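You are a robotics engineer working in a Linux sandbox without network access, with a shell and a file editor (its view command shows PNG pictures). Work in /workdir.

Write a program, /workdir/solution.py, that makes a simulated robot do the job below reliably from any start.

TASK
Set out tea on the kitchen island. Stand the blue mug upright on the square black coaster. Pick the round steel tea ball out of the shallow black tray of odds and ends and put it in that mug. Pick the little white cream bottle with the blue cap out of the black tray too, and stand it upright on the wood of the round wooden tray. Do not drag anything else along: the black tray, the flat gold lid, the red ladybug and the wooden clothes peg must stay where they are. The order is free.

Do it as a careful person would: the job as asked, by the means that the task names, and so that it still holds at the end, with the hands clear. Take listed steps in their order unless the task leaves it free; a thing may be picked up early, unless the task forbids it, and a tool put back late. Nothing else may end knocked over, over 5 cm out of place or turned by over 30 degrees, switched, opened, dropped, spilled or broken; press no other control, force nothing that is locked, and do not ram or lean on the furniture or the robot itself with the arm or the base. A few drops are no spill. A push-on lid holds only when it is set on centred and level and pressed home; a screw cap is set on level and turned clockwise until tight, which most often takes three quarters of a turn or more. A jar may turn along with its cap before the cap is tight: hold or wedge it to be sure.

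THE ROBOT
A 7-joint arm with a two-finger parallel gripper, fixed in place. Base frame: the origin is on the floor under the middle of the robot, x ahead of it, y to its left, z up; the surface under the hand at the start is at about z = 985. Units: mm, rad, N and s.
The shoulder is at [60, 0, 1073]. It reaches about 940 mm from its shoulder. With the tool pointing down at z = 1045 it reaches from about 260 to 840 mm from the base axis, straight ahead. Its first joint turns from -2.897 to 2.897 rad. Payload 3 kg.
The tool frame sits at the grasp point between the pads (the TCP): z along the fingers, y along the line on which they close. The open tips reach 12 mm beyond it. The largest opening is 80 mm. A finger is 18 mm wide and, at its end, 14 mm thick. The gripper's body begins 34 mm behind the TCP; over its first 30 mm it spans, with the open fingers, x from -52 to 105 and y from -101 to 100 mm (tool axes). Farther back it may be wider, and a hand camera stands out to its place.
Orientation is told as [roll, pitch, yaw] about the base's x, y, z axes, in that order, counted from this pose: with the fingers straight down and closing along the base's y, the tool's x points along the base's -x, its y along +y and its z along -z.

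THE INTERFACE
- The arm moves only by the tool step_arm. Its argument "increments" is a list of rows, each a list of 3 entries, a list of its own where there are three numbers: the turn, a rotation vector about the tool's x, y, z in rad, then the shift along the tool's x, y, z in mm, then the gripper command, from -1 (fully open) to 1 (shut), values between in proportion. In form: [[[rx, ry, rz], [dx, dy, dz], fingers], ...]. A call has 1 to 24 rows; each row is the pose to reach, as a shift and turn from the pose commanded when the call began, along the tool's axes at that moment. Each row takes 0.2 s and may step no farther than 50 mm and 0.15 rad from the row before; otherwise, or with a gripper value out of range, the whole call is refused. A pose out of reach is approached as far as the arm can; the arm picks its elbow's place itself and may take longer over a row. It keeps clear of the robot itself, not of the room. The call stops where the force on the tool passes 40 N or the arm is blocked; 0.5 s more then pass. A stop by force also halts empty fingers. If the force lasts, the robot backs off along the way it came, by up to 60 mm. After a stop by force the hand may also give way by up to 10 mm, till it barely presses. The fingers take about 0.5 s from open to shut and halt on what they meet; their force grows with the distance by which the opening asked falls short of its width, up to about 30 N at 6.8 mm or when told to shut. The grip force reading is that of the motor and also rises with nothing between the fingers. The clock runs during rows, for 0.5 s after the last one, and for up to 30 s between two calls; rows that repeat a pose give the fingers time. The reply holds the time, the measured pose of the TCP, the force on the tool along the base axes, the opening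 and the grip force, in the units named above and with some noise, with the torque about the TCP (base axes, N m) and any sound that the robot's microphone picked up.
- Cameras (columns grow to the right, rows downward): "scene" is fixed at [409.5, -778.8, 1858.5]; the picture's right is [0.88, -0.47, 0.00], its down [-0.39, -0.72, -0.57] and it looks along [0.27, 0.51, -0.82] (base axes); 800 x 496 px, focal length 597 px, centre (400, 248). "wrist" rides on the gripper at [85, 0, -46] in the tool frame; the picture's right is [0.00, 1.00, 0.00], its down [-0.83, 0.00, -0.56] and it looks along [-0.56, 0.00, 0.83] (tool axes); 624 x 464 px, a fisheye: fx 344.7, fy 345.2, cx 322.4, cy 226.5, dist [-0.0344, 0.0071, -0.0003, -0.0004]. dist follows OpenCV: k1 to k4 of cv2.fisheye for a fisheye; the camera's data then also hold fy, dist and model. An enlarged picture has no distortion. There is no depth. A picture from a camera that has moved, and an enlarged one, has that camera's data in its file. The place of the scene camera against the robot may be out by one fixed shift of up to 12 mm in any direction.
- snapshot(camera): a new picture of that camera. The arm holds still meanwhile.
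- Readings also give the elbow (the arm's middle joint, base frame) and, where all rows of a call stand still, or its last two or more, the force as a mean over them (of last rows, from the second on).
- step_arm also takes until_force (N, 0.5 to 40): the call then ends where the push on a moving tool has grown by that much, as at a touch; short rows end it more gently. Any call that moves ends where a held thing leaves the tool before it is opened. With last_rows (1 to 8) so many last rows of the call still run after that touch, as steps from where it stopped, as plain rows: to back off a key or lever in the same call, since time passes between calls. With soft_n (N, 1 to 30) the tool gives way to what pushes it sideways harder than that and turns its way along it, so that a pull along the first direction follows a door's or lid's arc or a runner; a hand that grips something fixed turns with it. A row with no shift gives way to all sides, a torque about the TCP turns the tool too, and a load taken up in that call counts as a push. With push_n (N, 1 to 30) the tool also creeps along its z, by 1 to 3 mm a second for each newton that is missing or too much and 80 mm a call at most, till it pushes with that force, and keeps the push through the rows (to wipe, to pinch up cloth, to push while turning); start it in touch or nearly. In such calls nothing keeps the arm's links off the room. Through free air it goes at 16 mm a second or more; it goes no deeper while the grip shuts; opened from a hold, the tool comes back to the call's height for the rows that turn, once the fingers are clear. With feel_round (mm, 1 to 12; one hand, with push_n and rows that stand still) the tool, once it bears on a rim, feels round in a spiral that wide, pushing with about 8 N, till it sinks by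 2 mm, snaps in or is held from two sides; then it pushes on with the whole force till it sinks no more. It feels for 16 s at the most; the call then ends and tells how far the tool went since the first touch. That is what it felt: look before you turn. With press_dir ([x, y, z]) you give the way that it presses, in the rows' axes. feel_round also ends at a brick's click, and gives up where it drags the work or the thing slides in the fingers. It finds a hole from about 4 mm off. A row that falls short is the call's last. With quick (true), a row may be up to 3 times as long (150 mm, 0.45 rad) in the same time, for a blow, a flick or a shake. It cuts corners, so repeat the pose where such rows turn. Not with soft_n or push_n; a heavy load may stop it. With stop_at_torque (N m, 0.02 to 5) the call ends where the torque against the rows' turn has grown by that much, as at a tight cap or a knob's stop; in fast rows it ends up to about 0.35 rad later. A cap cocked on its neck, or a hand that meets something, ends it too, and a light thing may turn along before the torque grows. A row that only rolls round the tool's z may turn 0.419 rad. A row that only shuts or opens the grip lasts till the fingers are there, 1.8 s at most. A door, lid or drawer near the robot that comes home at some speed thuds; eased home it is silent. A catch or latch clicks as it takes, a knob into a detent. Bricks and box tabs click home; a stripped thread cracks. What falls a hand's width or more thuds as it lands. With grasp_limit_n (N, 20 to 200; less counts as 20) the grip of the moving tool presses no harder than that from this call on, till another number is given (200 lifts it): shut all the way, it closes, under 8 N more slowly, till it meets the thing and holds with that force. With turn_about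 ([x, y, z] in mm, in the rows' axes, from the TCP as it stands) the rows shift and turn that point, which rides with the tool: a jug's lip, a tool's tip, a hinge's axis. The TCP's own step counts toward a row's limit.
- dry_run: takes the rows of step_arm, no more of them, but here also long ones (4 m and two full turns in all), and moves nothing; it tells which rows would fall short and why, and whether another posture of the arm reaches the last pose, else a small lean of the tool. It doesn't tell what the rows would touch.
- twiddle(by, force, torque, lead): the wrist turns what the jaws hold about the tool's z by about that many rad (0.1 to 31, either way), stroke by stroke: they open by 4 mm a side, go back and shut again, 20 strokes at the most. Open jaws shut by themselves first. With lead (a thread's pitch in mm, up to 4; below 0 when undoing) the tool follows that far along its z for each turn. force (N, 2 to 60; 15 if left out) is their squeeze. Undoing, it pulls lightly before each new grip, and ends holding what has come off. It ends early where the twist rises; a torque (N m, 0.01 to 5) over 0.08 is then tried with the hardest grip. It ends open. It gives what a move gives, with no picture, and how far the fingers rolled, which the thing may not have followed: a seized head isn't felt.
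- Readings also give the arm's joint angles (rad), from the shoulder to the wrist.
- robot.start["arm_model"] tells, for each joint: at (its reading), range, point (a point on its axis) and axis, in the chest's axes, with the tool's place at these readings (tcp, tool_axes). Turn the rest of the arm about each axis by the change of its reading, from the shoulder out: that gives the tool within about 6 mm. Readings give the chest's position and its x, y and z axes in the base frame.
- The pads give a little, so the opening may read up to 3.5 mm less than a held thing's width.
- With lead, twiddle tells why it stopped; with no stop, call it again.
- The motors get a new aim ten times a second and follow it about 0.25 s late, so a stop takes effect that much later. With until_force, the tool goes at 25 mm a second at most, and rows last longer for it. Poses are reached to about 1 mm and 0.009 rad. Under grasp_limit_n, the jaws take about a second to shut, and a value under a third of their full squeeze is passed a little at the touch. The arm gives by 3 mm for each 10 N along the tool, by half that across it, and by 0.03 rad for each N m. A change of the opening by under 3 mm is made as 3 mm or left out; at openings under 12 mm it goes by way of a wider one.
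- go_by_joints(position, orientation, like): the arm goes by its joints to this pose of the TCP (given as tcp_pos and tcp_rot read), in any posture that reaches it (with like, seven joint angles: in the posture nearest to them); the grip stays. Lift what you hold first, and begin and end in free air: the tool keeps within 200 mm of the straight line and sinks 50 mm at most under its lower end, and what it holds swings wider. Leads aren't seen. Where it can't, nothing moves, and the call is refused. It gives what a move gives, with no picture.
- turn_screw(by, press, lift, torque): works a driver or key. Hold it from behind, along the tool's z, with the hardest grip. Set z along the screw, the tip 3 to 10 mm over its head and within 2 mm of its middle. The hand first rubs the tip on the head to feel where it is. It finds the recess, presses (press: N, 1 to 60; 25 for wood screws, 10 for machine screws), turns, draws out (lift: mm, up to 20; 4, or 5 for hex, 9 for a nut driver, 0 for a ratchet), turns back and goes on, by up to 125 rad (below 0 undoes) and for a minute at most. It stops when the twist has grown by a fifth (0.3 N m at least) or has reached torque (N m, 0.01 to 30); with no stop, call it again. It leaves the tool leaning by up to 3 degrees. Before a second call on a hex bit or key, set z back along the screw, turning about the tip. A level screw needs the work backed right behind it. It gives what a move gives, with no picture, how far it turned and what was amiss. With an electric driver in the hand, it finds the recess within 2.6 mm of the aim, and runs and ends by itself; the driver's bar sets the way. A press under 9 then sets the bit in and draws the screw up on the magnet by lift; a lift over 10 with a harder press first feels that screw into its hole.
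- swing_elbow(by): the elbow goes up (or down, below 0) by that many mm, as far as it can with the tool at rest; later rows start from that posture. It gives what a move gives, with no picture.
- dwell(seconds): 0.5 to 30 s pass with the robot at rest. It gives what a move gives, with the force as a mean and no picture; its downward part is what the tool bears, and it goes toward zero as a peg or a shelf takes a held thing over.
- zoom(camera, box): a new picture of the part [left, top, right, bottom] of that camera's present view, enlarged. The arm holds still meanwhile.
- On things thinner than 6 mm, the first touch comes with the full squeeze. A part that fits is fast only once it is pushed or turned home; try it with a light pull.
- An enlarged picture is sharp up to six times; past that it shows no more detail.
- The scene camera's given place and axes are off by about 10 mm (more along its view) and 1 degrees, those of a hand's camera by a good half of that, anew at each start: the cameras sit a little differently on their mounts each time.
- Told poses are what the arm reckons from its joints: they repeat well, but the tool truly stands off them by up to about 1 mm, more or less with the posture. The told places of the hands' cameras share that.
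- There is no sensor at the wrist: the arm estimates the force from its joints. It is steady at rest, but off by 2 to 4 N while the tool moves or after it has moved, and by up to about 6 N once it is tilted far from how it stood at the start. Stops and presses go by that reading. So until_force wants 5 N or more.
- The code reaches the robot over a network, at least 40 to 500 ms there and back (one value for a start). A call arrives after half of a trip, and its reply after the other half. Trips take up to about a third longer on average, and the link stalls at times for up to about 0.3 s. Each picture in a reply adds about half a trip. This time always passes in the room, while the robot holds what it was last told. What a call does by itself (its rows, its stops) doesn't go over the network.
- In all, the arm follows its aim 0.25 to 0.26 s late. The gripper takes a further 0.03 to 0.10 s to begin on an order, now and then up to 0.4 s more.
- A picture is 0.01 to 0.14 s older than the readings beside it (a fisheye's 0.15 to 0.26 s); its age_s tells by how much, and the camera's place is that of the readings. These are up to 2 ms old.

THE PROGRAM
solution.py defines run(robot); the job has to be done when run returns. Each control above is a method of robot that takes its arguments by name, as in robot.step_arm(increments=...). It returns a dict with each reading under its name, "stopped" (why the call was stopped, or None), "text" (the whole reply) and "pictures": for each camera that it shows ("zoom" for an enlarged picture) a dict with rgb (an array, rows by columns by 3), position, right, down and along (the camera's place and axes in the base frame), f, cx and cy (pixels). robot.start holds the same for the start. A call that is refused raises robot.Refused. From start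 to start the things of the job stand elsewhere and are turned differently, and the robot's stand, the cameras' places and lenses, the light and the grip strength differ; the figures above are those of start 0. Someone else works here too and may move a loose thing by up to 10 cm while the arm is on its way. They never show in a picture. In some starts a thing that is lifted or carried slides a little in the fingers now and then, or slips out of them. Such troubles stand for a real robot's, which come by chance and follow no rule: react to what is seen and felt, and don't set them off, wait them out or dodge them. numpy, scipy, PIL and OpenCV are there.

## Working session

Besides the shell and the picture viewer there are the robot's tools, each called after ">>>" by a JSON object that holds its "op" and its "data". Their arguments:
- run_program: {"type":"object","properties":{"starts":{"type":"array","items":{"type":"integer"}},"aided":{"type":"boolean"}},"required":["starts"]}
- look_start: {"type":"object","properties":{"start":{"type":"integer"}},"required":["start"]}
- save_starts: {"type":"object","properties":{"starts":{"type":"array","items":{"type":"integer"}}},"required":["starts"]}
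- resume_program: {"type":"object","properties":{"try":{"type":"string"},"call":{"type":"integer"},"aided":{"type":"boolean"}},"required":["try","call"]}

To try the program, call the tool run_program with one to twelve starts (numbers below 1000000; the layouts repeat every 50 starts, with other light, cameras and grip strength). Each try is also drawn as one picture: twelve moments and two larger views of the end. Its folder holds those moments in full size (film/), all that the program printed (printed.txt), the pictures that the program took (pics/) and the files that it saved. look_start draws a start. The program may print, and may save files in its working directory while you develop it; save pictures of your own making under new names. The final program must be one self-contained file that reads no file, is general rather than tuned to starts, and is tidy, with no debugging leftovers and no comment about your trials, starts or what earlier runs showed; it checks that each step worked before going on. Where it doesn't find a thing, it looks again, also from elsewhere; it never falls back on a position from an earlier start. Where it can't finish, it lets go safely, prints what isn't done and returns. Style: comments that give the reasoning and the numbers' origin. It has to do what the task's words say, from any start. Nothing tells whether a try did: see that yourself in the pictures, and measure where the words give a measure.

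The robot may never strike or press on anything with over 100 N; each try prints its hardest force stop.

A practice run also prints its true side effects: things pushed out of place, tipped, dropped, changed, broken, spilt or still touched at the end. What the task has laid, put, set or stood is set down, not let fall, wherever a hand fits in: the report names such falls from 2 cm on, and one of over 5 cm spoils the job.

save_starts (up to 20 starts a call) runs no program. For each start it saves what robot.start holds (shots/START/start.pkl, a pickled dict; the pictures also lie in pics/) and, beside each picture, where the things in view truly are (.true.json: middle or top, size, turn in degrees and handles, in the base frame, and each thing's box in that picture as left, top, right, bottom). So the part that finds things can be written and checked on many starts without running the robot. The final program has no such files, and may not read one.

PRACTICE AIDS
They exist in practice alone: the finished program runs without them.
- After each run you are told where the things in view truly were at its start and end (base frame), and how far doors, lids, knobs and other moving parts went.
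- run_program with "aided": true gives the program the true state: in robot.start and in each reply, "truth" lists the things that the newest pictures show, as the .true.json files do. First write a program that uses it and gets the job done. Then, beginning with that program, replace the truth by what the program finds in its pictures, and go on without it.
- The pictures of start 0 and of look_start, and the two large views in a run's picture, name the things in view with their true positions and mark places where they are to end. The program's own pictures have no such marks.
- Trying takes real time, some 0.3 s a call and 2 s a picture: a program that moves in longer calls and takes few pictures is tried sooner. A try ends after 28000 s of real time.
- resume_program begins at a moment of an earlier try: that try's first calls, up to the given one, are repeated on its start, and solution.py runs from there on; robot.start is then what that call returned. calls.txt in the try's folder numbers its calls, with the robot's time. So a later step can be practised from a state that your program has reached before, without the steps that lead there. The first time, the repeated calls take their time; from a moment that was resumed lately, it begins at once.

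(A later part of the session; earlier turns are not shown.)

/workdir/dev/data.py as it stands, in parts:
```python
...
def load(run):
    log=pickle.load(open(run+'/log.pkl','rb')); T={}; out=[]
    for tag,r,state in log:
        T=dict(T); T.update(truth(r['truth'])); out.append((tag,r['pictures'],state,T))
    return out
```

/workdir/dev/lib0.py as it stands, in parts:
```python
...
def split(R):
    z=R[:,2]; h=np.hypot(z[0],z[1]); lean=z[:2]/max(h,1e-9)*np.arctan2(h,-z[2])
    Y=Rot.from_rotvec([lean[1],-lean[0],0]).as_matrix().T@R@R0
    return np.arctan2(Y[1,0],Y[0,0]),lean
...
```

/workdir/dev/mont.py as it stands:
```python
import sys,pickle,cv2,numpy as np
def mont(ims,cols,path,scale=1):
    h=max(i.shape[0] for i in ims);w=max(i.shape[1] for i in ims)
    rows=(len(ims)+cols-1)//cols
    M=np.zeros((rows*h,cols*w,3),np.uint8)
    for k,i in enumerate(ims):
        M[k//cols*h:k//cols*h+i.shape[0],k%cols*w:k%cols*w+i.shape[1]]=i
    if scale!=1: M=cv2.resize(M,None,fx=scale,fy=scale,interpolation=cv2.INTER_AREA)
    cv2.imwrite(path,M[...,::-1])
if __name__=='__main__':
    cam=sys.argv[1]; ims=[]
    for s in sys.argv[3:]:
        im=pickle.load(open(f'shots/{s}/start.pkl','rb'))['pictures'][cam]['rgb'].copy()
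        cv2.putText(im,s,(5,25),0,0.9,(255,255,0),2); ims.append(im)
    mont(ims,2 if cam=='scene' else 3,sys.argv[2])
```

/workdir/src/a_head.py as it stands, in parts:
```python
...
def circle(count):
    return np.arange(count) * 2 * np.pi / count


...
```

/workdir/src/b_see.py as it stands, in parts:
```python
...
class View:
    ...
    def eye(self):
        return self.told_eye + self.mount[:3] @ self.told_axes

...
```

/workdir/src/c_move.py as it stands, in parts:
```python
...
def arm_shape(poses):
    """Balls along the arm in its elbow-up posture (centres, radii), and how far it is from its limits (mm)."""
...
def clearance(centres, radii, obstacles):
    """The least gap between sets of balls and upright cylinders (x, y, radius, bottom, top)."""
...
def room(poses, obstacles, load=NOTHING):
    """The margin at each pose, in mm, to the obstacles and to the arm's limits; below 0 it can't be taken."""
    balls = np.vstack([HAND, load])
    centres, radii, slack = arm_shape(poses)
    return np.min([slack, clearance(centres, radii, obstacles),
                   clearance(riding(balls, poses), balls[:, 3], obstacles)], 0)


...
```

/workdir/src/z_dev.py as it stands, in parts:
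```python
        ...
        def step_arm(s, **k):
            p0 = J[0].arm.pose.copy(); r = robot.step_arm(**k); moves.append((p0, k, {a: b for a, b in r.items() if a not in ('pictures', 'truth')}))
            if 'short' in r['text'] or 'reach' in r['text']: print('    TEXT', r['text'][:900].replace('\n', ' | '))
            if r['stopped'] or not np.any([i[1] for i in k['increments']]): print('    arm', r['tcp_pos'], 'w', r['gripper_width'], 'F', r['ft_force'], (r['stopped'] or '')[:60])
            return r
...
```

```bash
cd /workdir && cat runs/012_start3/calls.txt | tail -4; cat > /workdir/solution.py <<'E'
import numpy as np
def run(robot):
    def show(t, r): print(t, r['tcp_pos'], r['tcp_rot'], r['joint angles'], r['elbow'], r.get("joints allow a turn about the tool's z of"), [l for l in r['text'].split('\n') if 'short' in l or 'elbow' in l])
    show('start', robot.start)
    rows = [[[0, 0, 0.12 * i], [0, 0, 0], -1] for i in range(1, 9)]
    print(robot.dry_run(increments=rows)['text'])
    show('swing', robot.swing_elbow(by=200))
    print(robot.dry_run(increments=rows)['text'])
    show('turn', robot.step_arm(increments=rows))
    show('swing', robot.swing_elbow(by=200))
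    show('turn back', robot.step_arm(increments=[[[0, 0, -0.12 * i], [0, 0, 0], -1] for i in range(1, 17)]))
    show('swing', robot.swing_elbow(by=200))
    show('turn', robot.step_arm(increments=[[[0, 0, 0.12 * i], [0, 0, 0], -1] for i in range(1, 17)]))
E
```

```text
10 31.1 s step_arm
11 31.3 s snapshot
12 38.0 s step_arm
13 42.2 s step_arm
```

>>> {"op": "resume_program", "data": {"try": "012_start3", "call": 13}}

```text
start 3: the program ran to its end; ended at 56 s after 8 calls; force stops 0; side effects: none; picture: runs/013_start3/film.png
truly, at the start (base frame, mm): mug middle [420.0, 663.0, 1031.0], turned -115.0 degrees; slate coaster middle [124.0, 719.0, 1020.0], turned 61.0 degrees; tea ball middle [230.0, 407.0, 1009.0], turned 45.0 degrees; miniature bottle middle [282.0, 472.0, 1051.0], turned 45.0 degrees; wooden turntable tray middle [40.0, 783.0, 1002.0], turned 41.0 degrees; canning lid middle [186.0, 363.0, 990.0], turned 45.0 degrees; ladybug magnet middle [238.0, 455.0, 998.0], turned 45.0 degrees; clothes peg middle [297.0, 417.0, 994.0], turned 45.0 degrees; black drip tray middle [230.0, 407.0, 997.0], turned 45.0 degrees
truly, at the end (base frame, mm): mug middle [420.0, 663.0, 1031.0], turned -115.0 degrees; slate coaster middle [124.0, 719.0, 1020.0], turned 61.0 degrees; tea ball middle [230.0, 407.0, 1009.0], turned 45.0 degrees; miniature bottle middle [282.0, 472.0, 1051.0], turned 45.0 degrees; wooden turntable tray middle [40.0, 783.0, 1002.0], turned 41.0 degrees; canning lid middle [186.0, 363.0, 990.0], turned 45.0 degrees; ladybug magnet middle [238.0, 455.0, 998.0], turned 45.0 degrees; clothes peg middle [297.0, 417.0, 994.0], turned 45.0 degrees; black drip tray middle [230.0, 407.0, 997.0], turned 45.0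 degrees; dried flower bunch middle [96.0, 825.0, 1182.0], turned 41.0 degrees
start [-20.9, 485.4, 1405.5] [0.004, -0.419, 1.402] [2.58, -0.415, -0.55, 1.67, -0.454, 1.475, 0.59] [137.1, 3.0, 1390.0] [0.0, -4.189] ['elbow: [137.1, 3.0, 1390.0]', "out of reach, approached as far as the arm can: row 15 (row 15: the arm would meet the robot's body; short by 2.0 mm and 0.087 rad)"]
every row is in reach
swing [-20.9, 485.4, 1405.3] [0.003, -0.419, 1.403] [2.578, -0.415, -0.55, 1.67, -0.452, 1.475, 0.588] [137.1, 3.0, 1390.0] None ['elbow: [137.1, 3.0, 1390.0]']
every row is in reach
turn [-19.8, 485.5, 1405.7] [0.354, -0.232, 0.4] [2.594, -0.422, -0.56, 1.674, -0.461, 1.475, 1.555] [139.1, 3.0, 1390.0] [0.175, -5.236] ['elbow: [139.1, 3.0, 1390.0]']
swing [-20.1, 485.4, 1405.7] [0.353, -0.232, 0.403] [2.594, -0.422, -0.56, 1.674, -0.461, 1.475, 1.553] [139.1, 3.0, 1390.0] None ['elbow: [139.1, 3.0, 1390.0]']
turn back [-20.6, 485.3, 1406.3] [-0.344, -0.239, 2.409] [2.615, -0.424, -0.572, 1.667, -0.464, 1.484, -0.365] [140.2, 5.0, 1390.0] [0.0, -3.316] ['elbow: [140.2, 5.0, 1390.0]']
swing [-20.5, 485.4, 1406.1] [-0.344, -0.241, 2.405] [2.613, -0.424, -0.572, 1.667, -0.464, 1.482, -0.361] [140.2, 5.0, 1390.0] None ['elbow: [140.2, 5.0, 1390.0]']
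turn [-20.5, 486.2, 1405.6] [0.347, -0.229, 0.405] [2.597, -0.415, -0.565, 1.663, -0.454, 1.484, 1.548] [137.1, 4.9, 1390.0] [0.0, -5.236] ['elbow: [137.1, 4.9, 1390.0]']
```

```bash
cd /workdir && cat > /workdir/solution.py <<'E'
import numpy as np
def run(robot):
    def show(t, r): print(t, r['time_s'], r['tcp_pos'], r['tcp_rot'], r['joint angles'], r['elbow'], r.get("joints allow a turn about the tool's z of"), r['stopped']); return r
    r = show('start', robot.start)
    r = show('swing 5', robot.swing_elbow(by=5)); print(r['text'])
    q = list(r['joint angles']); like = [q[0] + q[2], q[1], 0, q[3], 0, q[5], q[6]]
    try:
        r = show('joints', robot.go_by_joints(position=r['tcp_pos'], orientation=r['tcp_rot'], like=like)); print(r['text'])
    except robot.Refused as e: print('refused', e)
    q = list(r['joint angles']); like = [1.7, q[1], 0, q[3], 0, q[5], q[6]]
    try:
        r = show('joints', robot.go_by_joints(position=r['tcp_pos'], orientation=r['tcp_rot'], like=like))
    except robot.Refused as e: print('refused', e)
    show('swing', robot.swing_elbow(by=200))
    show('swing', robot.swing_elbow(by=-30))
    show('swing', robot.swing_elbow(by=200))
E
```

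```text
(no output)
```

>>> {"op": "resume_program", "data": {"try": "012_start3", "call": 13}}

```text
start 3: the program ran to its end; ended at 47 s after 6 calls; force stops 0; side effects: none; picture: runs/014_start3/film.png
truly, at the start (base frame, mm): mug middle [420.0, 663.0, 1031.0], turned -115.0 degrees; slate coaster middle [124.0, 719.0, 1020.0], turned 61.0 degrees; tea ball middle [230.0, 407.0, 1009.0], turned 45.0 degrees; miniature bottle middle [282.0, 472.0, 1051.0], turned 45.0 degrees; wooden turntable tray middle [40.0, 783.0, 1002.0], turned 41.0 degrees; canning lid middle [186.0, 363.0, 990.0], turned 45.0 degrees; ladybug magnet middle [238.0, 455.0, 998.0], turned 45.0 degrees; clothes peg middle [297.0, 417.0, 994.0], turned 45.0 degrees; black drip tray middle [230.0, 407.0, 997.0], turned 45.0 degrees
truly, at the end (base frame, mm): mug middle [420.0, 663.0, 1031.0], turned -115.0 degrees; slate coaster middle [124.0, 719.0, 1020.0], turned 61.0 degrees; tea ball middle [230.0, 407.0, 1009.0], turned 45.0 degrees; miniature bottle middle [282.0, 472.0, 1051.0], turned 45.0 degrees; wooden turntable tray middle [40.0, 783.0, 1002.0], turned 41.0 degrees; canning lid middle [186.0, 363.0, 990.0], turned 45.0 degrees; ladybug magnet middle [238.0, 455.0, 998.0], turned 45.0 degrees; clothes peg middle [297.0, 417.0, 994.0], turned 45.0 degrees; black drip tray middle [230.0, 407.0, 997.0], turned 45.0 degrees; dried flower bunch middle [96.0, 825.0, 1182.0], turned 41.0 degrees
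start 42.2 [-20.9, 485.4, 1405.5] [0.004, -0.419, 1.402] [2.58, -0.415, -0.55, 1.67, -0.454, 1.475, 0.59] [137.1, 3.0, 1390.0] [0.0, -4.189] None
swing 5 43.3 [-20.9, 485.4, 1405.3] [0.003, -0.419, 1.403] [2.578, -0.415, -0.55, 1.67, -0.452, 1.475, 0.588] [137.1, 3.0, 1390.0] None None
time_s: 43.3
tcp_pos: [-20.9, 485.4, 1405.3]
tcp_rot: [0.003, -0.419, 1.403]
ft_force: [0.8, -0.6, -0.3]
wrist_torque: [0.18, -0.14, 0.14]
gripper_width: 80.1
finger_force: 0.0
joint angles: [2.578, -0.415, -0.55, 1.67, -0.452, 1.475, 0.588]
elbow: [137.1, 3.0, 1390.0]
chest position: [-0.1, 0.0, 1073.0]
chest axes: [[1.0, 0.0, 0.0], [0.0, 1.0, 0.0], [0.0, 0.0, 1.0]]
refused it found no way there; nothing moved
refused it found no way there; nothing moved
swing 44.5 [-20.9, 485.4, 1405.3] [0.003, -0.419, 1.403] [2.578, -0.415, -0.55, 1.67, -0.452, 1.475, 0.588] [137.1, 3.0, 1390.0] None None
swing 45.7 [-20.8, 485.4, 1405.3] [0.004, -0.417, 1.403] [2.765, -0.468, -0.656, 1.662, -0.546, 1.517, 0.649] [157.2, 16.1, 1384.9] None None
swing 46.9 [-20.9, 485.6, 1405.3] [0.004, -0.419, 1.403] [2.585, -0.415, -0.555, 1.67, -0.454, 1.477, 0.59] [137.0, 3.1, 1389.9] None None
```

```bash
cd /workdir && ls runs/014_start3/film; python - <<'E'
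from PIL import Image
import glob
f=sorted(glob.glob('/workdir/runs/014_start3/film/*'))
print([Image.open(x).size for x in f])
E
```

```text
00_38s.png
01_38s.png
02_38s.png
03_43s.png
04_43s.png
05_43s.png
06_43s.png
07_43s.png
08_43s.png
09_47s.png
10_47s.png
11_47s.png
[(640, 400), (640, 400), (640, 400), (640, 400), (640, 400), (640, 400), (640, 400), (640, 400), (640, 400), (640, 400), (640, 400), (640, 400)]
```

View /workdir/runs/012_start3/film.png

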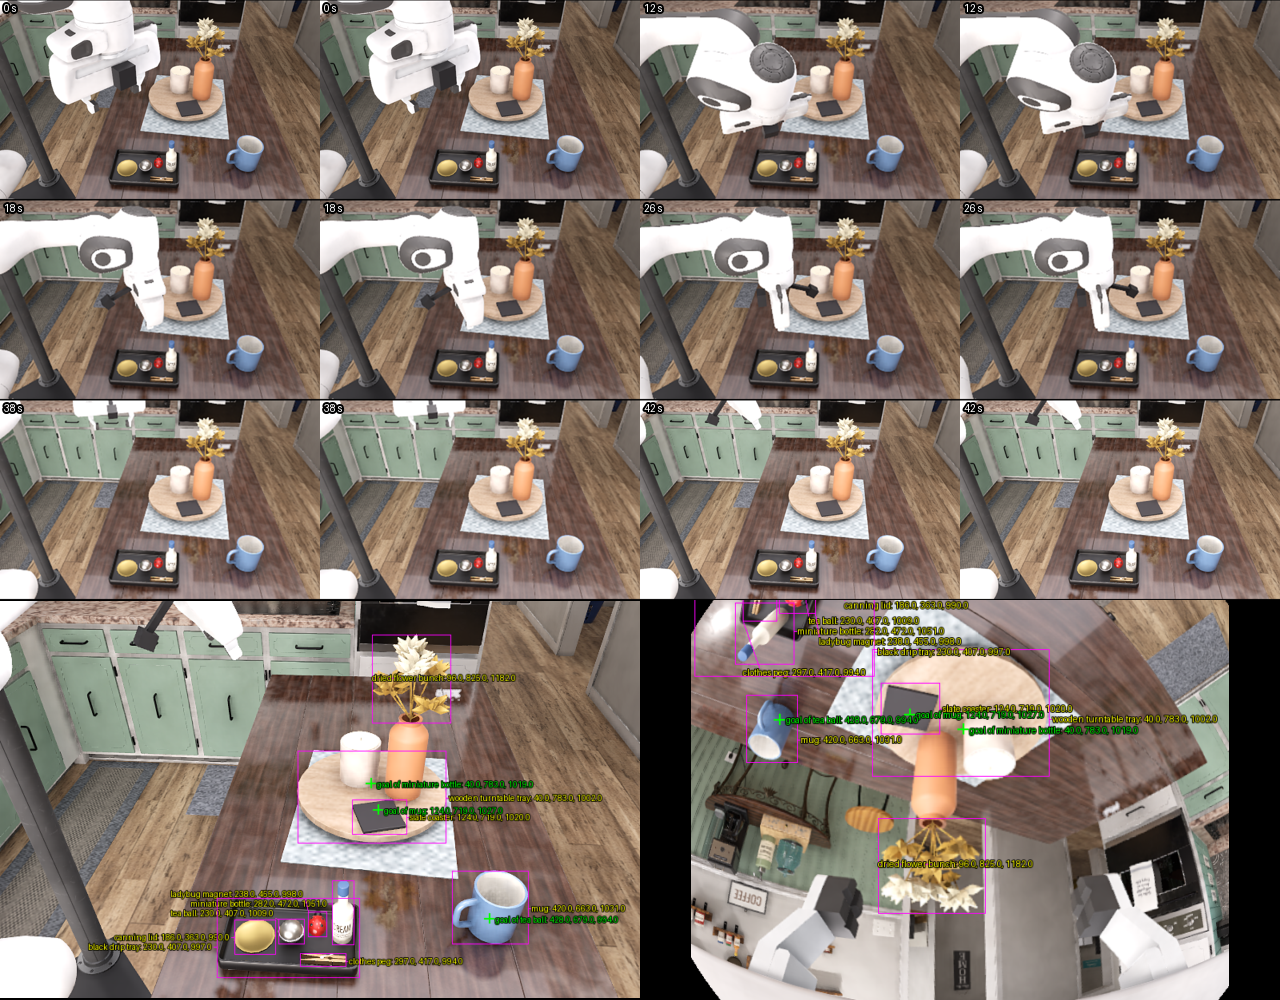

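```bash
cd /workdir && python - <<'E'
import sys,pickle,numpy as np,cv2
sys.path.insert(0,'dev')
from mont import mont
ims=[]
for s in (2,3,6,7,12,14,16,17,19):
    st=pickle.load(open(f'shots/{s}/start.pkl','rb')); p=st['pictures']['scene']; im=p['rgb'].copy()
    cv2.putText(im,f'{s}',(740,30),0,1,(255,255,0),2); ims.append(im); print(s,np.round(p['position']),np.round(p['along'],2))
mont(ims,3,'dev/m1.png')
E
```

```text
2 [1065.   73. 1832.] [-0.77  0.28 -0.57]
3 [ 665.   92. 1686.] [-0.6   0.52 -0.61]
6 [-222.  895. 1925.] [ 0.37 -0.44 -0.82]
7 [ 158. -448. 1886.] [ 0.36  0.44 -0.82]
12 [ 380. -672. 1735.] [ 0.23  0.7  -0.68]
14 [ 296. 1202. 1651.] [ 0.16 -0.85 -0.5 ]
16 [ 460. 1004. 1704.] [-0.11 -0.73 -0.68]
17 [ 850. -494. 1759.] [-0.35  0.59 -0.73]
19 [1107. -636. 1608.] [-0.54  0.61 -0.58]
```

View /workdir/dev/m1.png

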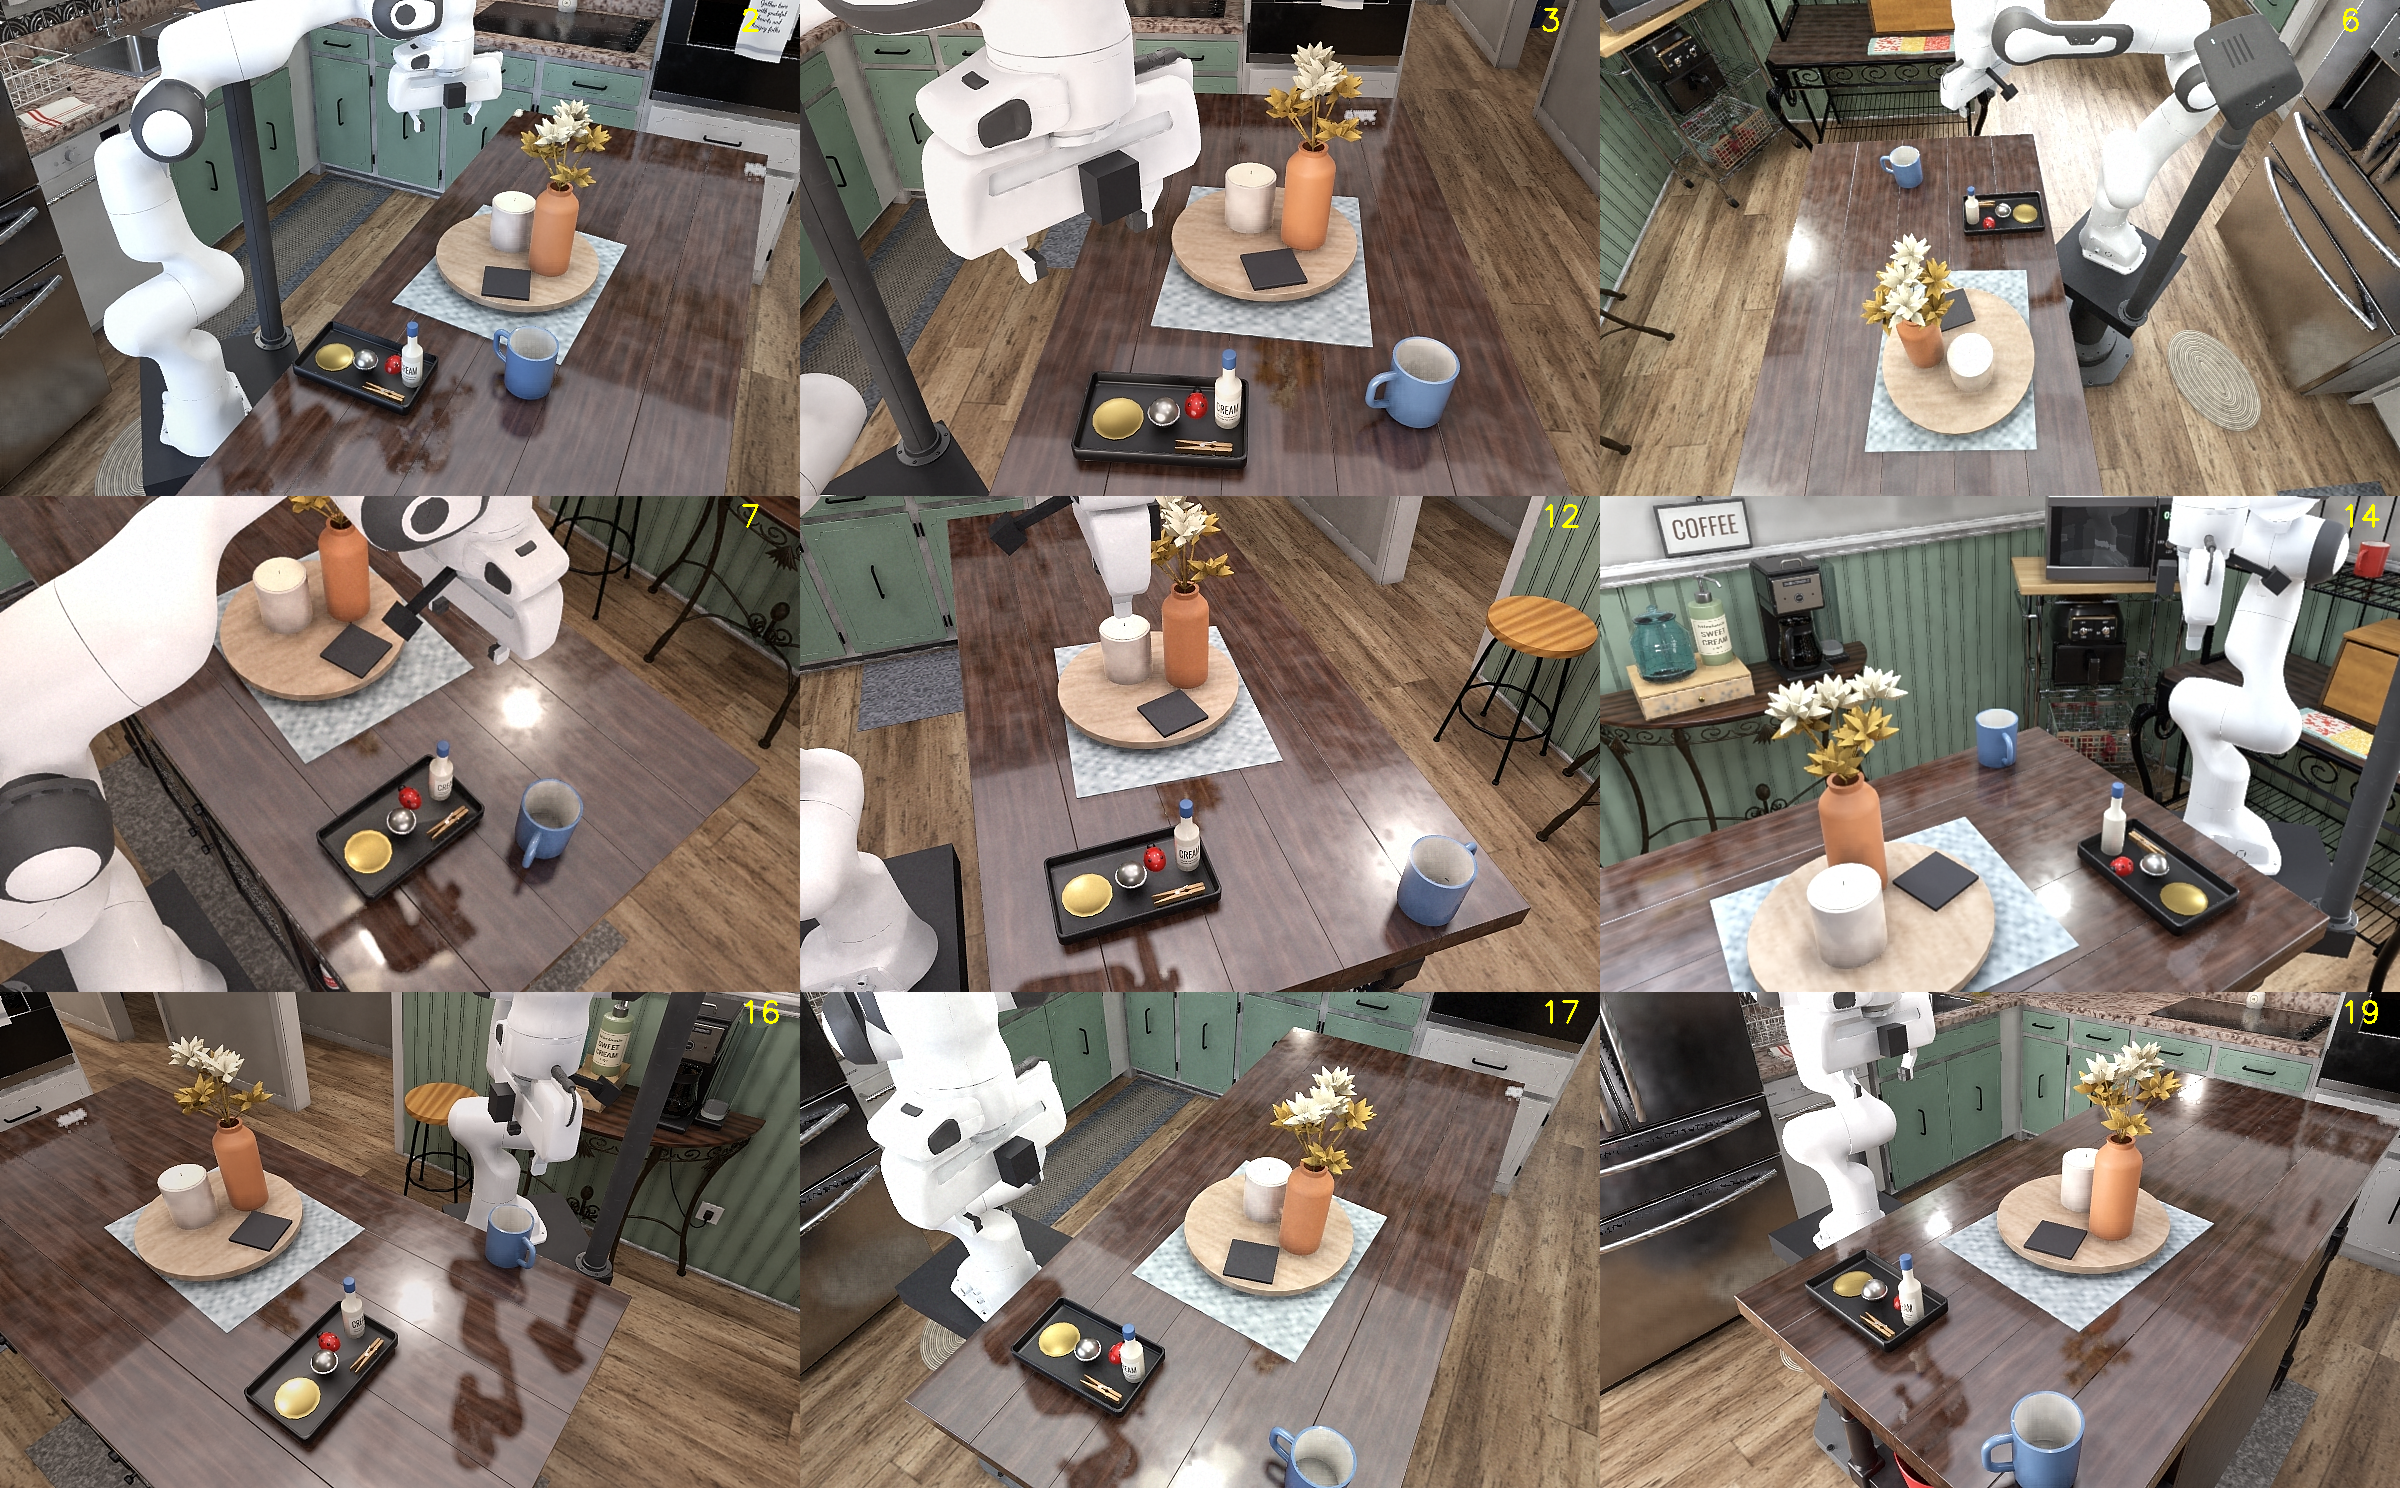

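```bash
cd /workdir && python - <<'E'
import sys,pickle,numpy as np,cv2
sys.path.insert(0,'dev')
from mont import mont
np.set_printoptions(suppress=True,precision=0)
def cam(s): return pickle.load(open(f'shots/{s}/start.pkl','rb'))['pictures']['scene']
def ray(s,u,v):
    p=cam(s); d=np.array(p['along'])+(u-p['cx'])/p['f']*np.array(p['right'])+(v-p['cy'])/p['f']*np.array(p['down']); return np.array(p['position']),d/np.linalg.norm(d)
R=[ray(*a) for a in((2,275,338),(3,123,445),(6,532,316),(14,735,418),(16,594,275))]
A=sum(np.eye(3)-np.outer(d,d) for o,d in R); b=sum((np.eye(3)-np.outer(d,d))@o for o,d in R); X=np.linalg.solve(A,b); print(X,[np.linalg.norm(np.cross(X-o,d)).round() for o,d in R])
o,d=ray(6,652,65); t=(X-o)[:2]@d[:2]/(d[:2]@d[:2]); print('box',o+t*d, 'px size',t/cam(6)['f']*100)
o,d=ray(6,625,130); t=(X-o)[:2]@d[:2]/(d[:2]@d[:2]); print('box bottom',o+t*d)
ims=[]
for s in range(20):
    p=cam(s); im=p['rgb'].copy()
    for sg,c in((1,(255,0,0)),(-1,(0,255,0))):
      for z in range(750,1700,60):
        q=np.array([X[0],sg*X[1],z])-p['position']; zz=q@p['along']
        if zz>50: cv2.circle(im,(int(q@p['right']/zz*p['f']+p['cx']),int(q@p['down']/zz*p['f']+p['cy'])),6,c,-1)
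    cv2.putText(im,f'{s}',(700,60),0,2,(255,255,0),4); ims.append(cv2.resize(im,(400,248)))
mont(ims,5,'dev/m1.png')
st=pickle.load(open('shots/3/start.pkl','rb')); print(st.keys()); print(st['text'][:1500])
E
```

```text
[-151.  184.  759.] [np.float64(11.0), np.float64(21.0), np.float64(18.0), np.float64(3.0), np.float64(20.0)]
box [-118.  189. 1547.] px size 184.73208844364373
box bottom [-127.  188. 1428.]
dict_keys(['stopped', 'text', 'time_s', 'tcp_pos', 'tcp_rot', 'ft_force', 'wrist_torque', 'gripper_width', 'finger_force', 'joint angles', 'elbow', 'chest position', 'chest axes', 'pictures', 'arm_model'])
time_s: 0.0
tcp_pos: [317.4, 285.2, 1398.0]
tcp_rot: [0.0, -0.002, -0.002]
ft_force: [0.0, 0.0, 0.0]
wrist_torque: [0.0, 0.0, 0.0]
gripper_width: 80.1
finger_force: 0.1
joint angles: [0.688, -0.374, 0.103, 1.597, 0.04, 1.915, 0.798]
elbow: [24.9, -18.0, 1397.0]
chest position: [-0.1, 0.0, 1073.0]
chest axes: [[1.0, -0.0002, 0.0], [0.0002, 1.0, 0.0], [0.0, 0.0, 1.0]]
```

View /workdir/dev/m1.png

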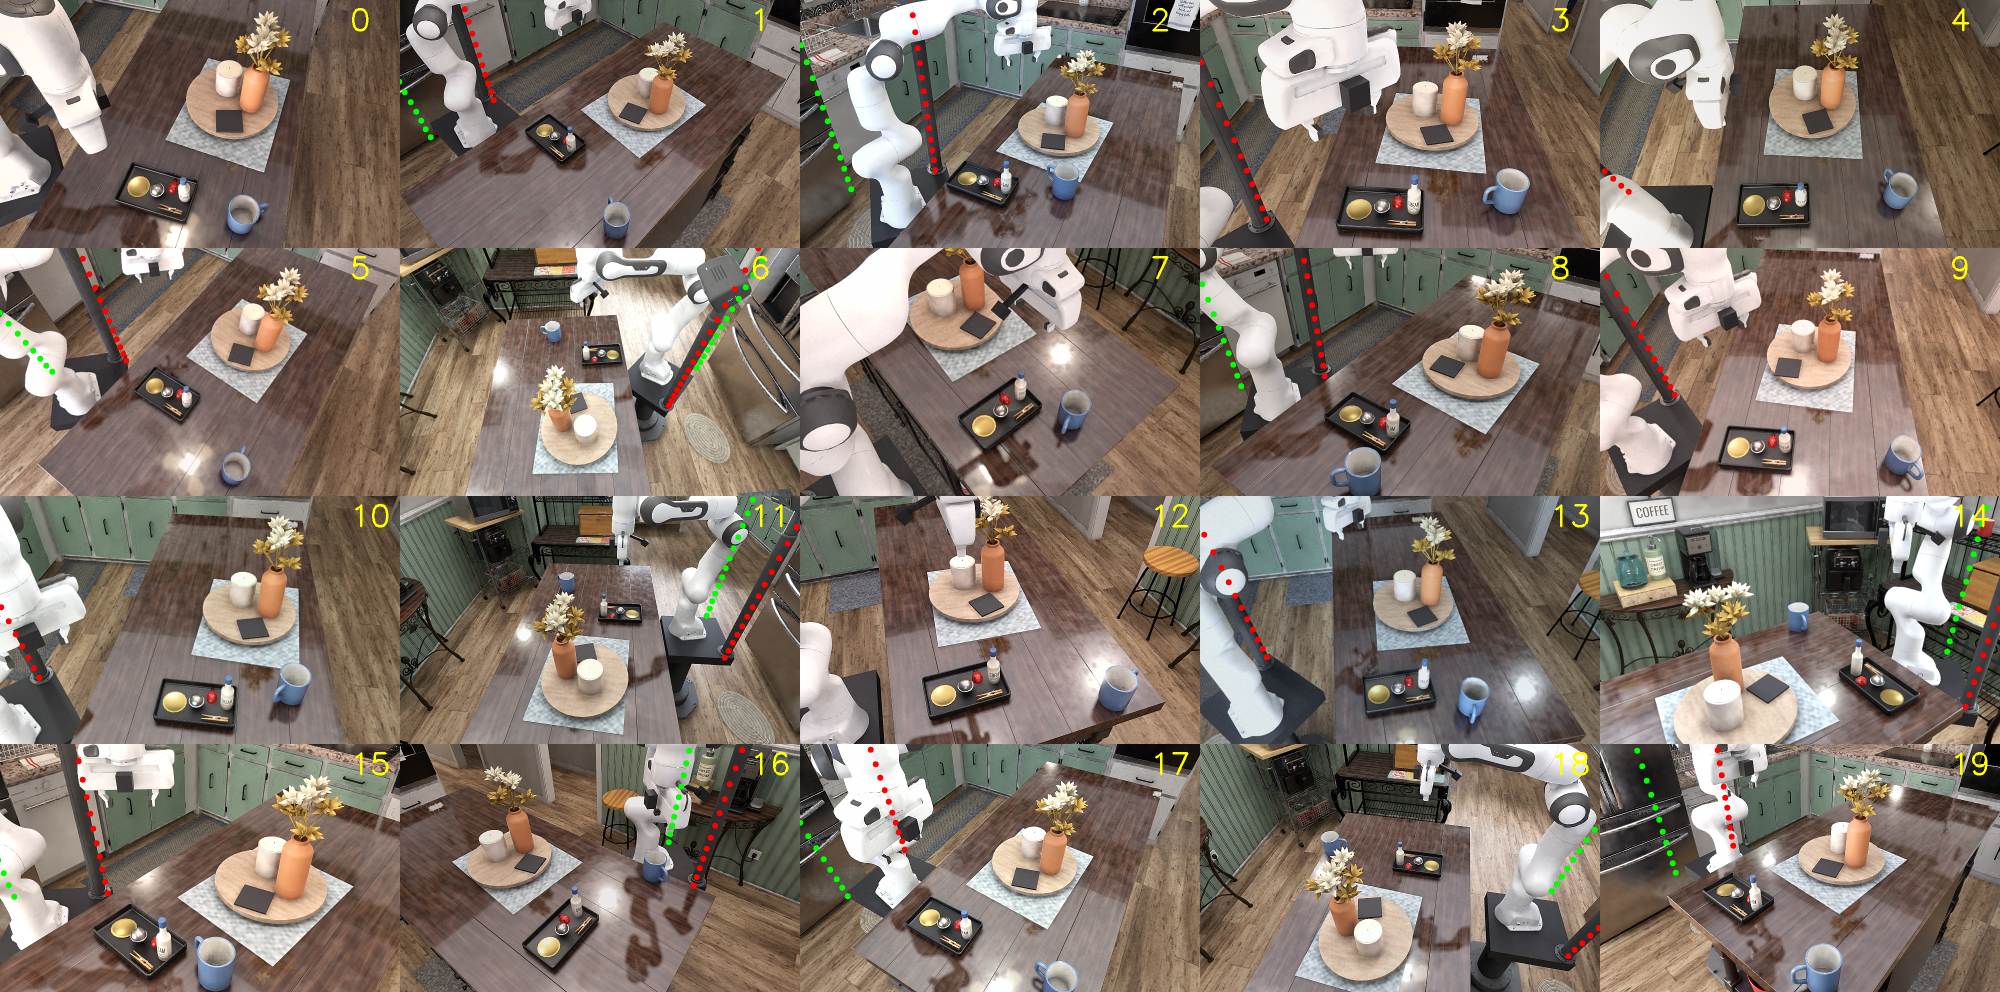

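```bash
cd /workdir/dev && python - <<'E'
from sim import *
np.set_printoptions(suppress=True,precision=0)
MAST=[(-150,180,40,0,1430),(-120,180,110,1420,1650)]
for p in ([-20.9,485.6,1405.6,0,-0.419,1.402],[6.8,496.9,1404.6,0,-0.646,0.527],[11.7,472.2,1405.4,0,0,2.66],[50.3,676.2,1405.7,0,0.525,4.36],[-90,434,1268,0,0,0],[17,508,1319,0,0,0]):
    p=np.array([p]); c,r,s=arm_shape(p); print(p[0],clearance(c,r,MAST),[clearance(c[:,i:i+1],r[i],MAST)[0].round() for i in range(6)],room(p,MAST))
import glob
for d in sorted(glob.glob('/workdir/runs/011_*/log.pkl')):
    pass
E
sed -n 1,200p /workdir/runs/011_start16/out.txt | grep -v "^    arm" | head -120
```

```text
[ -21.  486. 1406.    0.   -0.    1.] [-89.] [np.float64(10.0), np.float64(-28.0), np.float64(-89.0), np.float64(-75.0), np.float64(9.0), np.float64(88.0)] [-89.]
[   7.  497. 1405.    0.   -1.    1.] [-103.] [np.float64(10.0), np.float64(0.0), np.float64(-71.0), np.float64(-103.0), np.float64(-31.0), np.float64(51.0)] [-103.]
[  12.  472. 1405.    0.    0.    3.] [-51.] [np.float64(80.0), np.float64(46.0), np.float64(-17.0), np.float64(-51.0), np.float64(-6.0), np.float64(24.0)] [-51.]
[  50.  676. 1406.    0.    1.    4.] [5.] [np.float64(184.0), np.float64(168.0), np.float64(97.0), np.float64(32.0), np.float64(14.0), np.float64(5.0)] [5.]
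[ -90  434 1268    0    0    0] [-106.] [np.float64(13.0), np.float64(-13.0), np.float64(-87.0), np.float64(-106.0), np.float64(-22.0), np.float64(79.0)] [-106.]
[  17  508 1319    0    0    0] [-35.] [np.float64(112.0), np.float64(83.0), np.float64(13.0), np.float64(-35.0), np.float64(-5.0), np.float64(31.0)] [-35.]
    find lid 0.77 err [ 4.1 -8.4  0. ] 
    find lid 0.80 err [-11.8  -5.4   0. ] 
    find vase 0.93 [ 646.   94. 1016.] 
    find vase 0.00 [  84.  417. 1016.] NO
    find mug 0.99 err [ -9.3 -22.2   0. ] 
    find mug 1.00 err [-6.5 -6.3  0. ] 
#0 look_at<survey_black_tray<survey [ 597.  466. 1243.] [ -0.  30. -60.] t 19.2
    find lid 0.75 err [-8.4  3.8  0. ] 
    find tray 0.74 err [-7.6  2.8  0. ] 
    find bottle 1.00 err [-9.8 -0.5  0. ] 
    find flange 0.56 [496. 534. 989.] NO
    find mug not in view
#1 look_at<survey_black_tray<survey [ 476.  510. 1209.] [ 0.  0. 50.] t 27.2
#2 look_at<survey_black_tray<survey [ 474.  554. 1210.] [ -0.  20. 140.] t 32.6
#3 look_at<survey_black_tray<survey [ 497.  535. 1214.] [ -0.  10. 230.] t 36.7
    find tray 0.84 err [0.4 1.  0. ] 
    find ladybug 0.66 err [ 1.9 -0.7  0. ] 
#4 look_at<survey_wooden_tray<survey [ 497.   96. 1406.] [  0.  30. 180.] t 42.7
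    find vase 0.59 err [1.2 1.1 0. ] 
    find wood 0.45 err [ 1.6  1.1 -3. ] 
    find candle 0.56 err [-155.6  -48.2    0. ] 
    find coaster 0.66 err [ 1.2 -0.7  0. ] NO
#5 look_at<survey_wooden_tray<survey [ 629.  274. 1277.] [ -0. -10. -60.] t 57.7
    find vase 0.72 err [0.4 1.  0. ] 
    find wood 0.55 err [ 1.4  0.7 -3. ] 
    find candle 0.52 err [-53.7 135.2   0. ] 
    find coaster 0.99 err [0.4 0.3 0. ] 
#6 look_at<locate<locate_mug [ 188.  286. 1204.] [  0.  30. -40.] t 63.6
    find mug 1.00 err [0.2 1.4 0. ] 
    handle 0.0
#7 look_at<locate<bottle_is_set [ 497.  430. 1232.] [  0.  30. -40.] t 66.6
    find bottle 1.00 err [-0.  -0.1  0. ] 
#8 confirm<set_bottle<achieve [ 453.  467. 1153.] [  0. -24. -20.] t 71.9
    find bottle 1.00 err [-0.4  0.5  0. ] 
Trying again: the arm was stopped: stopped in row 5: the held thing left the tool; the commanded pose is now the measured one
#9 look_at<locate<bottle_is_set [ 507.  446. 1230.] [ -0.  30. -20.] t 84.0
    find bottle 1.00 err [ 1.  -0.4  0. ] 
#10 confirm<set_bottle<achieve [ 453.  467. 1154.] [  0. -24. -20.] t 88.7
    find bottle 1.00 err [0.5 0.4 0. ] 
Trying again: no free way for the arm
#11 look_at<locate<bottle_is_set [ 508.  447. 1231.] [  0.  30. -20.] t 112.3
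    find bottle 1.00 err [0.6 0.6 0. ] 
#12 confirm<set_bottle<achieve [ 452.  467. 1154.] [  0. -24. -10.] t 117.4
    find bottle 1.00 err [0.3 1.2 0. ] 
Trying again: no free way for the arm
#13 look_at<locate<bottle_is_set [ 506.  448. 1232.] [ -0.  30. -20.] t 140.7
    find bottle 1.00 err [0.9 0.6 0. ] 
#14 confirm<set_bottle<achieve [ 453.  470. 1154.] [  1. -24. -10.] t 145.6
    find bottle 1.00 err [0.5 0.7 0. ] 
Trying again: the arm was stopped: stopped in row 5: the held thing left the tool; the commanded pose is now the measured one
#15 look_at<locate<bottle_is_set [ 508.  448. 1232.] [  0.  30. -20.] t 158.3
    find bottle 1.00 err [0.6 0.1 0. ] 
#16 confirm<set_bottle<achieve [ 454.  470. 1152.] [ -0. -24. -20.] t 162.9
    find bottle 1.00 err [0.  0.5 0. ] 
Trying again: no free way for the arm
#17 look_at<locate<bottle_is_set [ 521.  444. 1241.] [  0.  20. -20.] t 188.1
    find bottle 1.00 err [0.6 0.2 0. ] 
#18 confirm<set_bottle<achieve [ 453.  469. 1154.] [  0. -24. -20.] t 192.6
    find bottle 1.00 err [0.2 0.6 0. ] 
Trying again: no free way for the arm
#19 look_at<locate<bottle_is_set [ 521.  444. 1241.] [ -0.  20. -20.] t 215.7
    find bottle 1.00 err [0.2 0.2 0. ] 
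#20 confirm<set_bottle<achieve [ 453.  471. 1153.] [  0. -24. -10.] t 220.3
    find bottle 1.00 err [-0.1  0.5  0. ] 
Trying again: the arm was stopped: stopped in row 5: the held thing left the tool; the commanded pose is now the measured one
#21 look_at<locate<put_ball_in [ 547.  506. 1137.] [  0.  30. -30.] t 233.8
    find ball 0.95 err [0.4 0.9 0. ] 
    find tray 0.88 err [0.2 1.1 0. ] 
    find ladybug 0.94 err [0.1 1.2 0. ] 
#22 confirm<put_ball_in<achieve [ 505.  532. 1071.] [ 0.  0. 90.] t 241.1
    find ball 0.76 err [0.3 2.1 0. ] 
   ~ ball [-353. -204.  108.] z 1097.0 tilt 0
#23 put_ball_in<achieve<run [ 151.  329. 1124.] [ 0.  0. 90.] t 254.5
    find mug 0.79 err [-0.1  1.9  0. ] 
   ~ ball [   4.    1. -106.] z 991.0 tilt 0
#24 look_at<locate<locate_mug [ 150.  389. 1204.] [-0. 30. 90.] t 269.0
    find mug 1.00 err [-0.1  1.2  0. ] 
    handle -1.0
    find ball 0.74 err [2.  0.6 0. ] 
#25 look_at<locate<set_mug [ 593.  313. 1147.] [  0.  30. 100.] t 273.3
    find coaster 1.00 err [ 0.7 -0.1  0. ] 
#26 look_at<locate<locate_mug [ 140.  386. 1204.] [  0.  30. 100.] t 277.1
    find mug 1.00 err [-0.4  2.   0. ] 
    handle -1.0
#27 confirm<set_mug<achieve [ 115.  349. 1122.] [-0. 30. 80.] t 279.1
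    find mug 0.88 err [1.1 1.5 0. ] 
   ~ mug [ 458. -109.   39.] z 1024.0 tilt 0
   ~ ball [ 458. -110.   39.] z 1030.0 tilt 0
#28 look_at<locate<mug_is_set [ 595.  311. 1239.] [  0.  30. 100.] t 303.7
    find mug 1.00 err [0.1 1.6 0. ] 
    find coaster 0.27 err [1.4 0.5 0. ] NO
#29 look_at<locate<mug_is_set [ 594.  314. 1147.] [ -0.  30. 100.] t 306.0
    find coaster 0.21 err [1.4 0.9 0. ] NO
#30 look_at<locate<mug_is_set [ 494.  178. 1285.] [ -0.  30. 200.] t 311.6
    find coaster 0.62 err [1.6 1.1 0. ] NO
#31 look_at<locate<mug_is_set [ 573.  265. 1276.] [ -0. -10. -50.] t 324.1
    find coaster 0.55 err [1.1 1.2 0. ] NO
#32 look_at<locate<mug_is_set [ 479.   -6. 1330.] [ -0. -21.  60.] t 331.4
    find coaster 0.62 err [0.4 0.4 0. ] NO
#33 look_at<locate<mug_is_set [ 449.  248. 1475.] [ -0.  30. 170.] t 341.0
    find coaster 0.53 err [ 1.5 -0.1  0. ] NO
#34 look_at<locate<mug_is_set [ 459.  348. 1363.] [ -0. -10. -40.] t 355.9
    find coaster 0.60 err [-357.6 -311.5  -31. ] NO
Trying again: the coaster is not to be seen
#35 look_at<locate<mug_is_set [ 593.  314. 1240.] [ -0.  30. 100.] t 370.4
    find mug 1.00 err [0.2 1.5 0. ] 
    find coaster 0.33 err [1.1 0.5 0. ] 
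#36 look_at<locate<bottle_is_set [ 416.  515. 1232.] [  0.  30. 130.] t 374.2
    find bottle 1.00 err [0.1 1.  0. ] 
#37 confirm<set_bottle<achieve [ 452.  471. 1153.] [ -0. -24. 130.] t 379.7
    find bottle 1.00 err [0.5 1.  0. ] 
Trying again: no free way for the arm
#38 look_at<locate<bottle_is_set [ 416.  515. 1231.] [  0.  30. 130.] t 400.7
    find bottle 1.00 err [0.3 0.6 0. ] 
#39 confirm<set_bottle<achieve [ 452.  470. 1153.] [  0. -24. 130.] t 406.1
    find bottle 1.00 err [0.8 0.4 0. ] 
Trying again: no free way for the arm
#40 look_at<locate<bottle_is_set [ 416.  516. 1232.] [ -0.  30. 130.] t 429.8
    find bottle 1.00 err [-0.1  0.9  0. ] 
#41 confirm<set_bottle<achieve [ 453.  469. 1152.] [  0. -24. 130.] t 435.4
```

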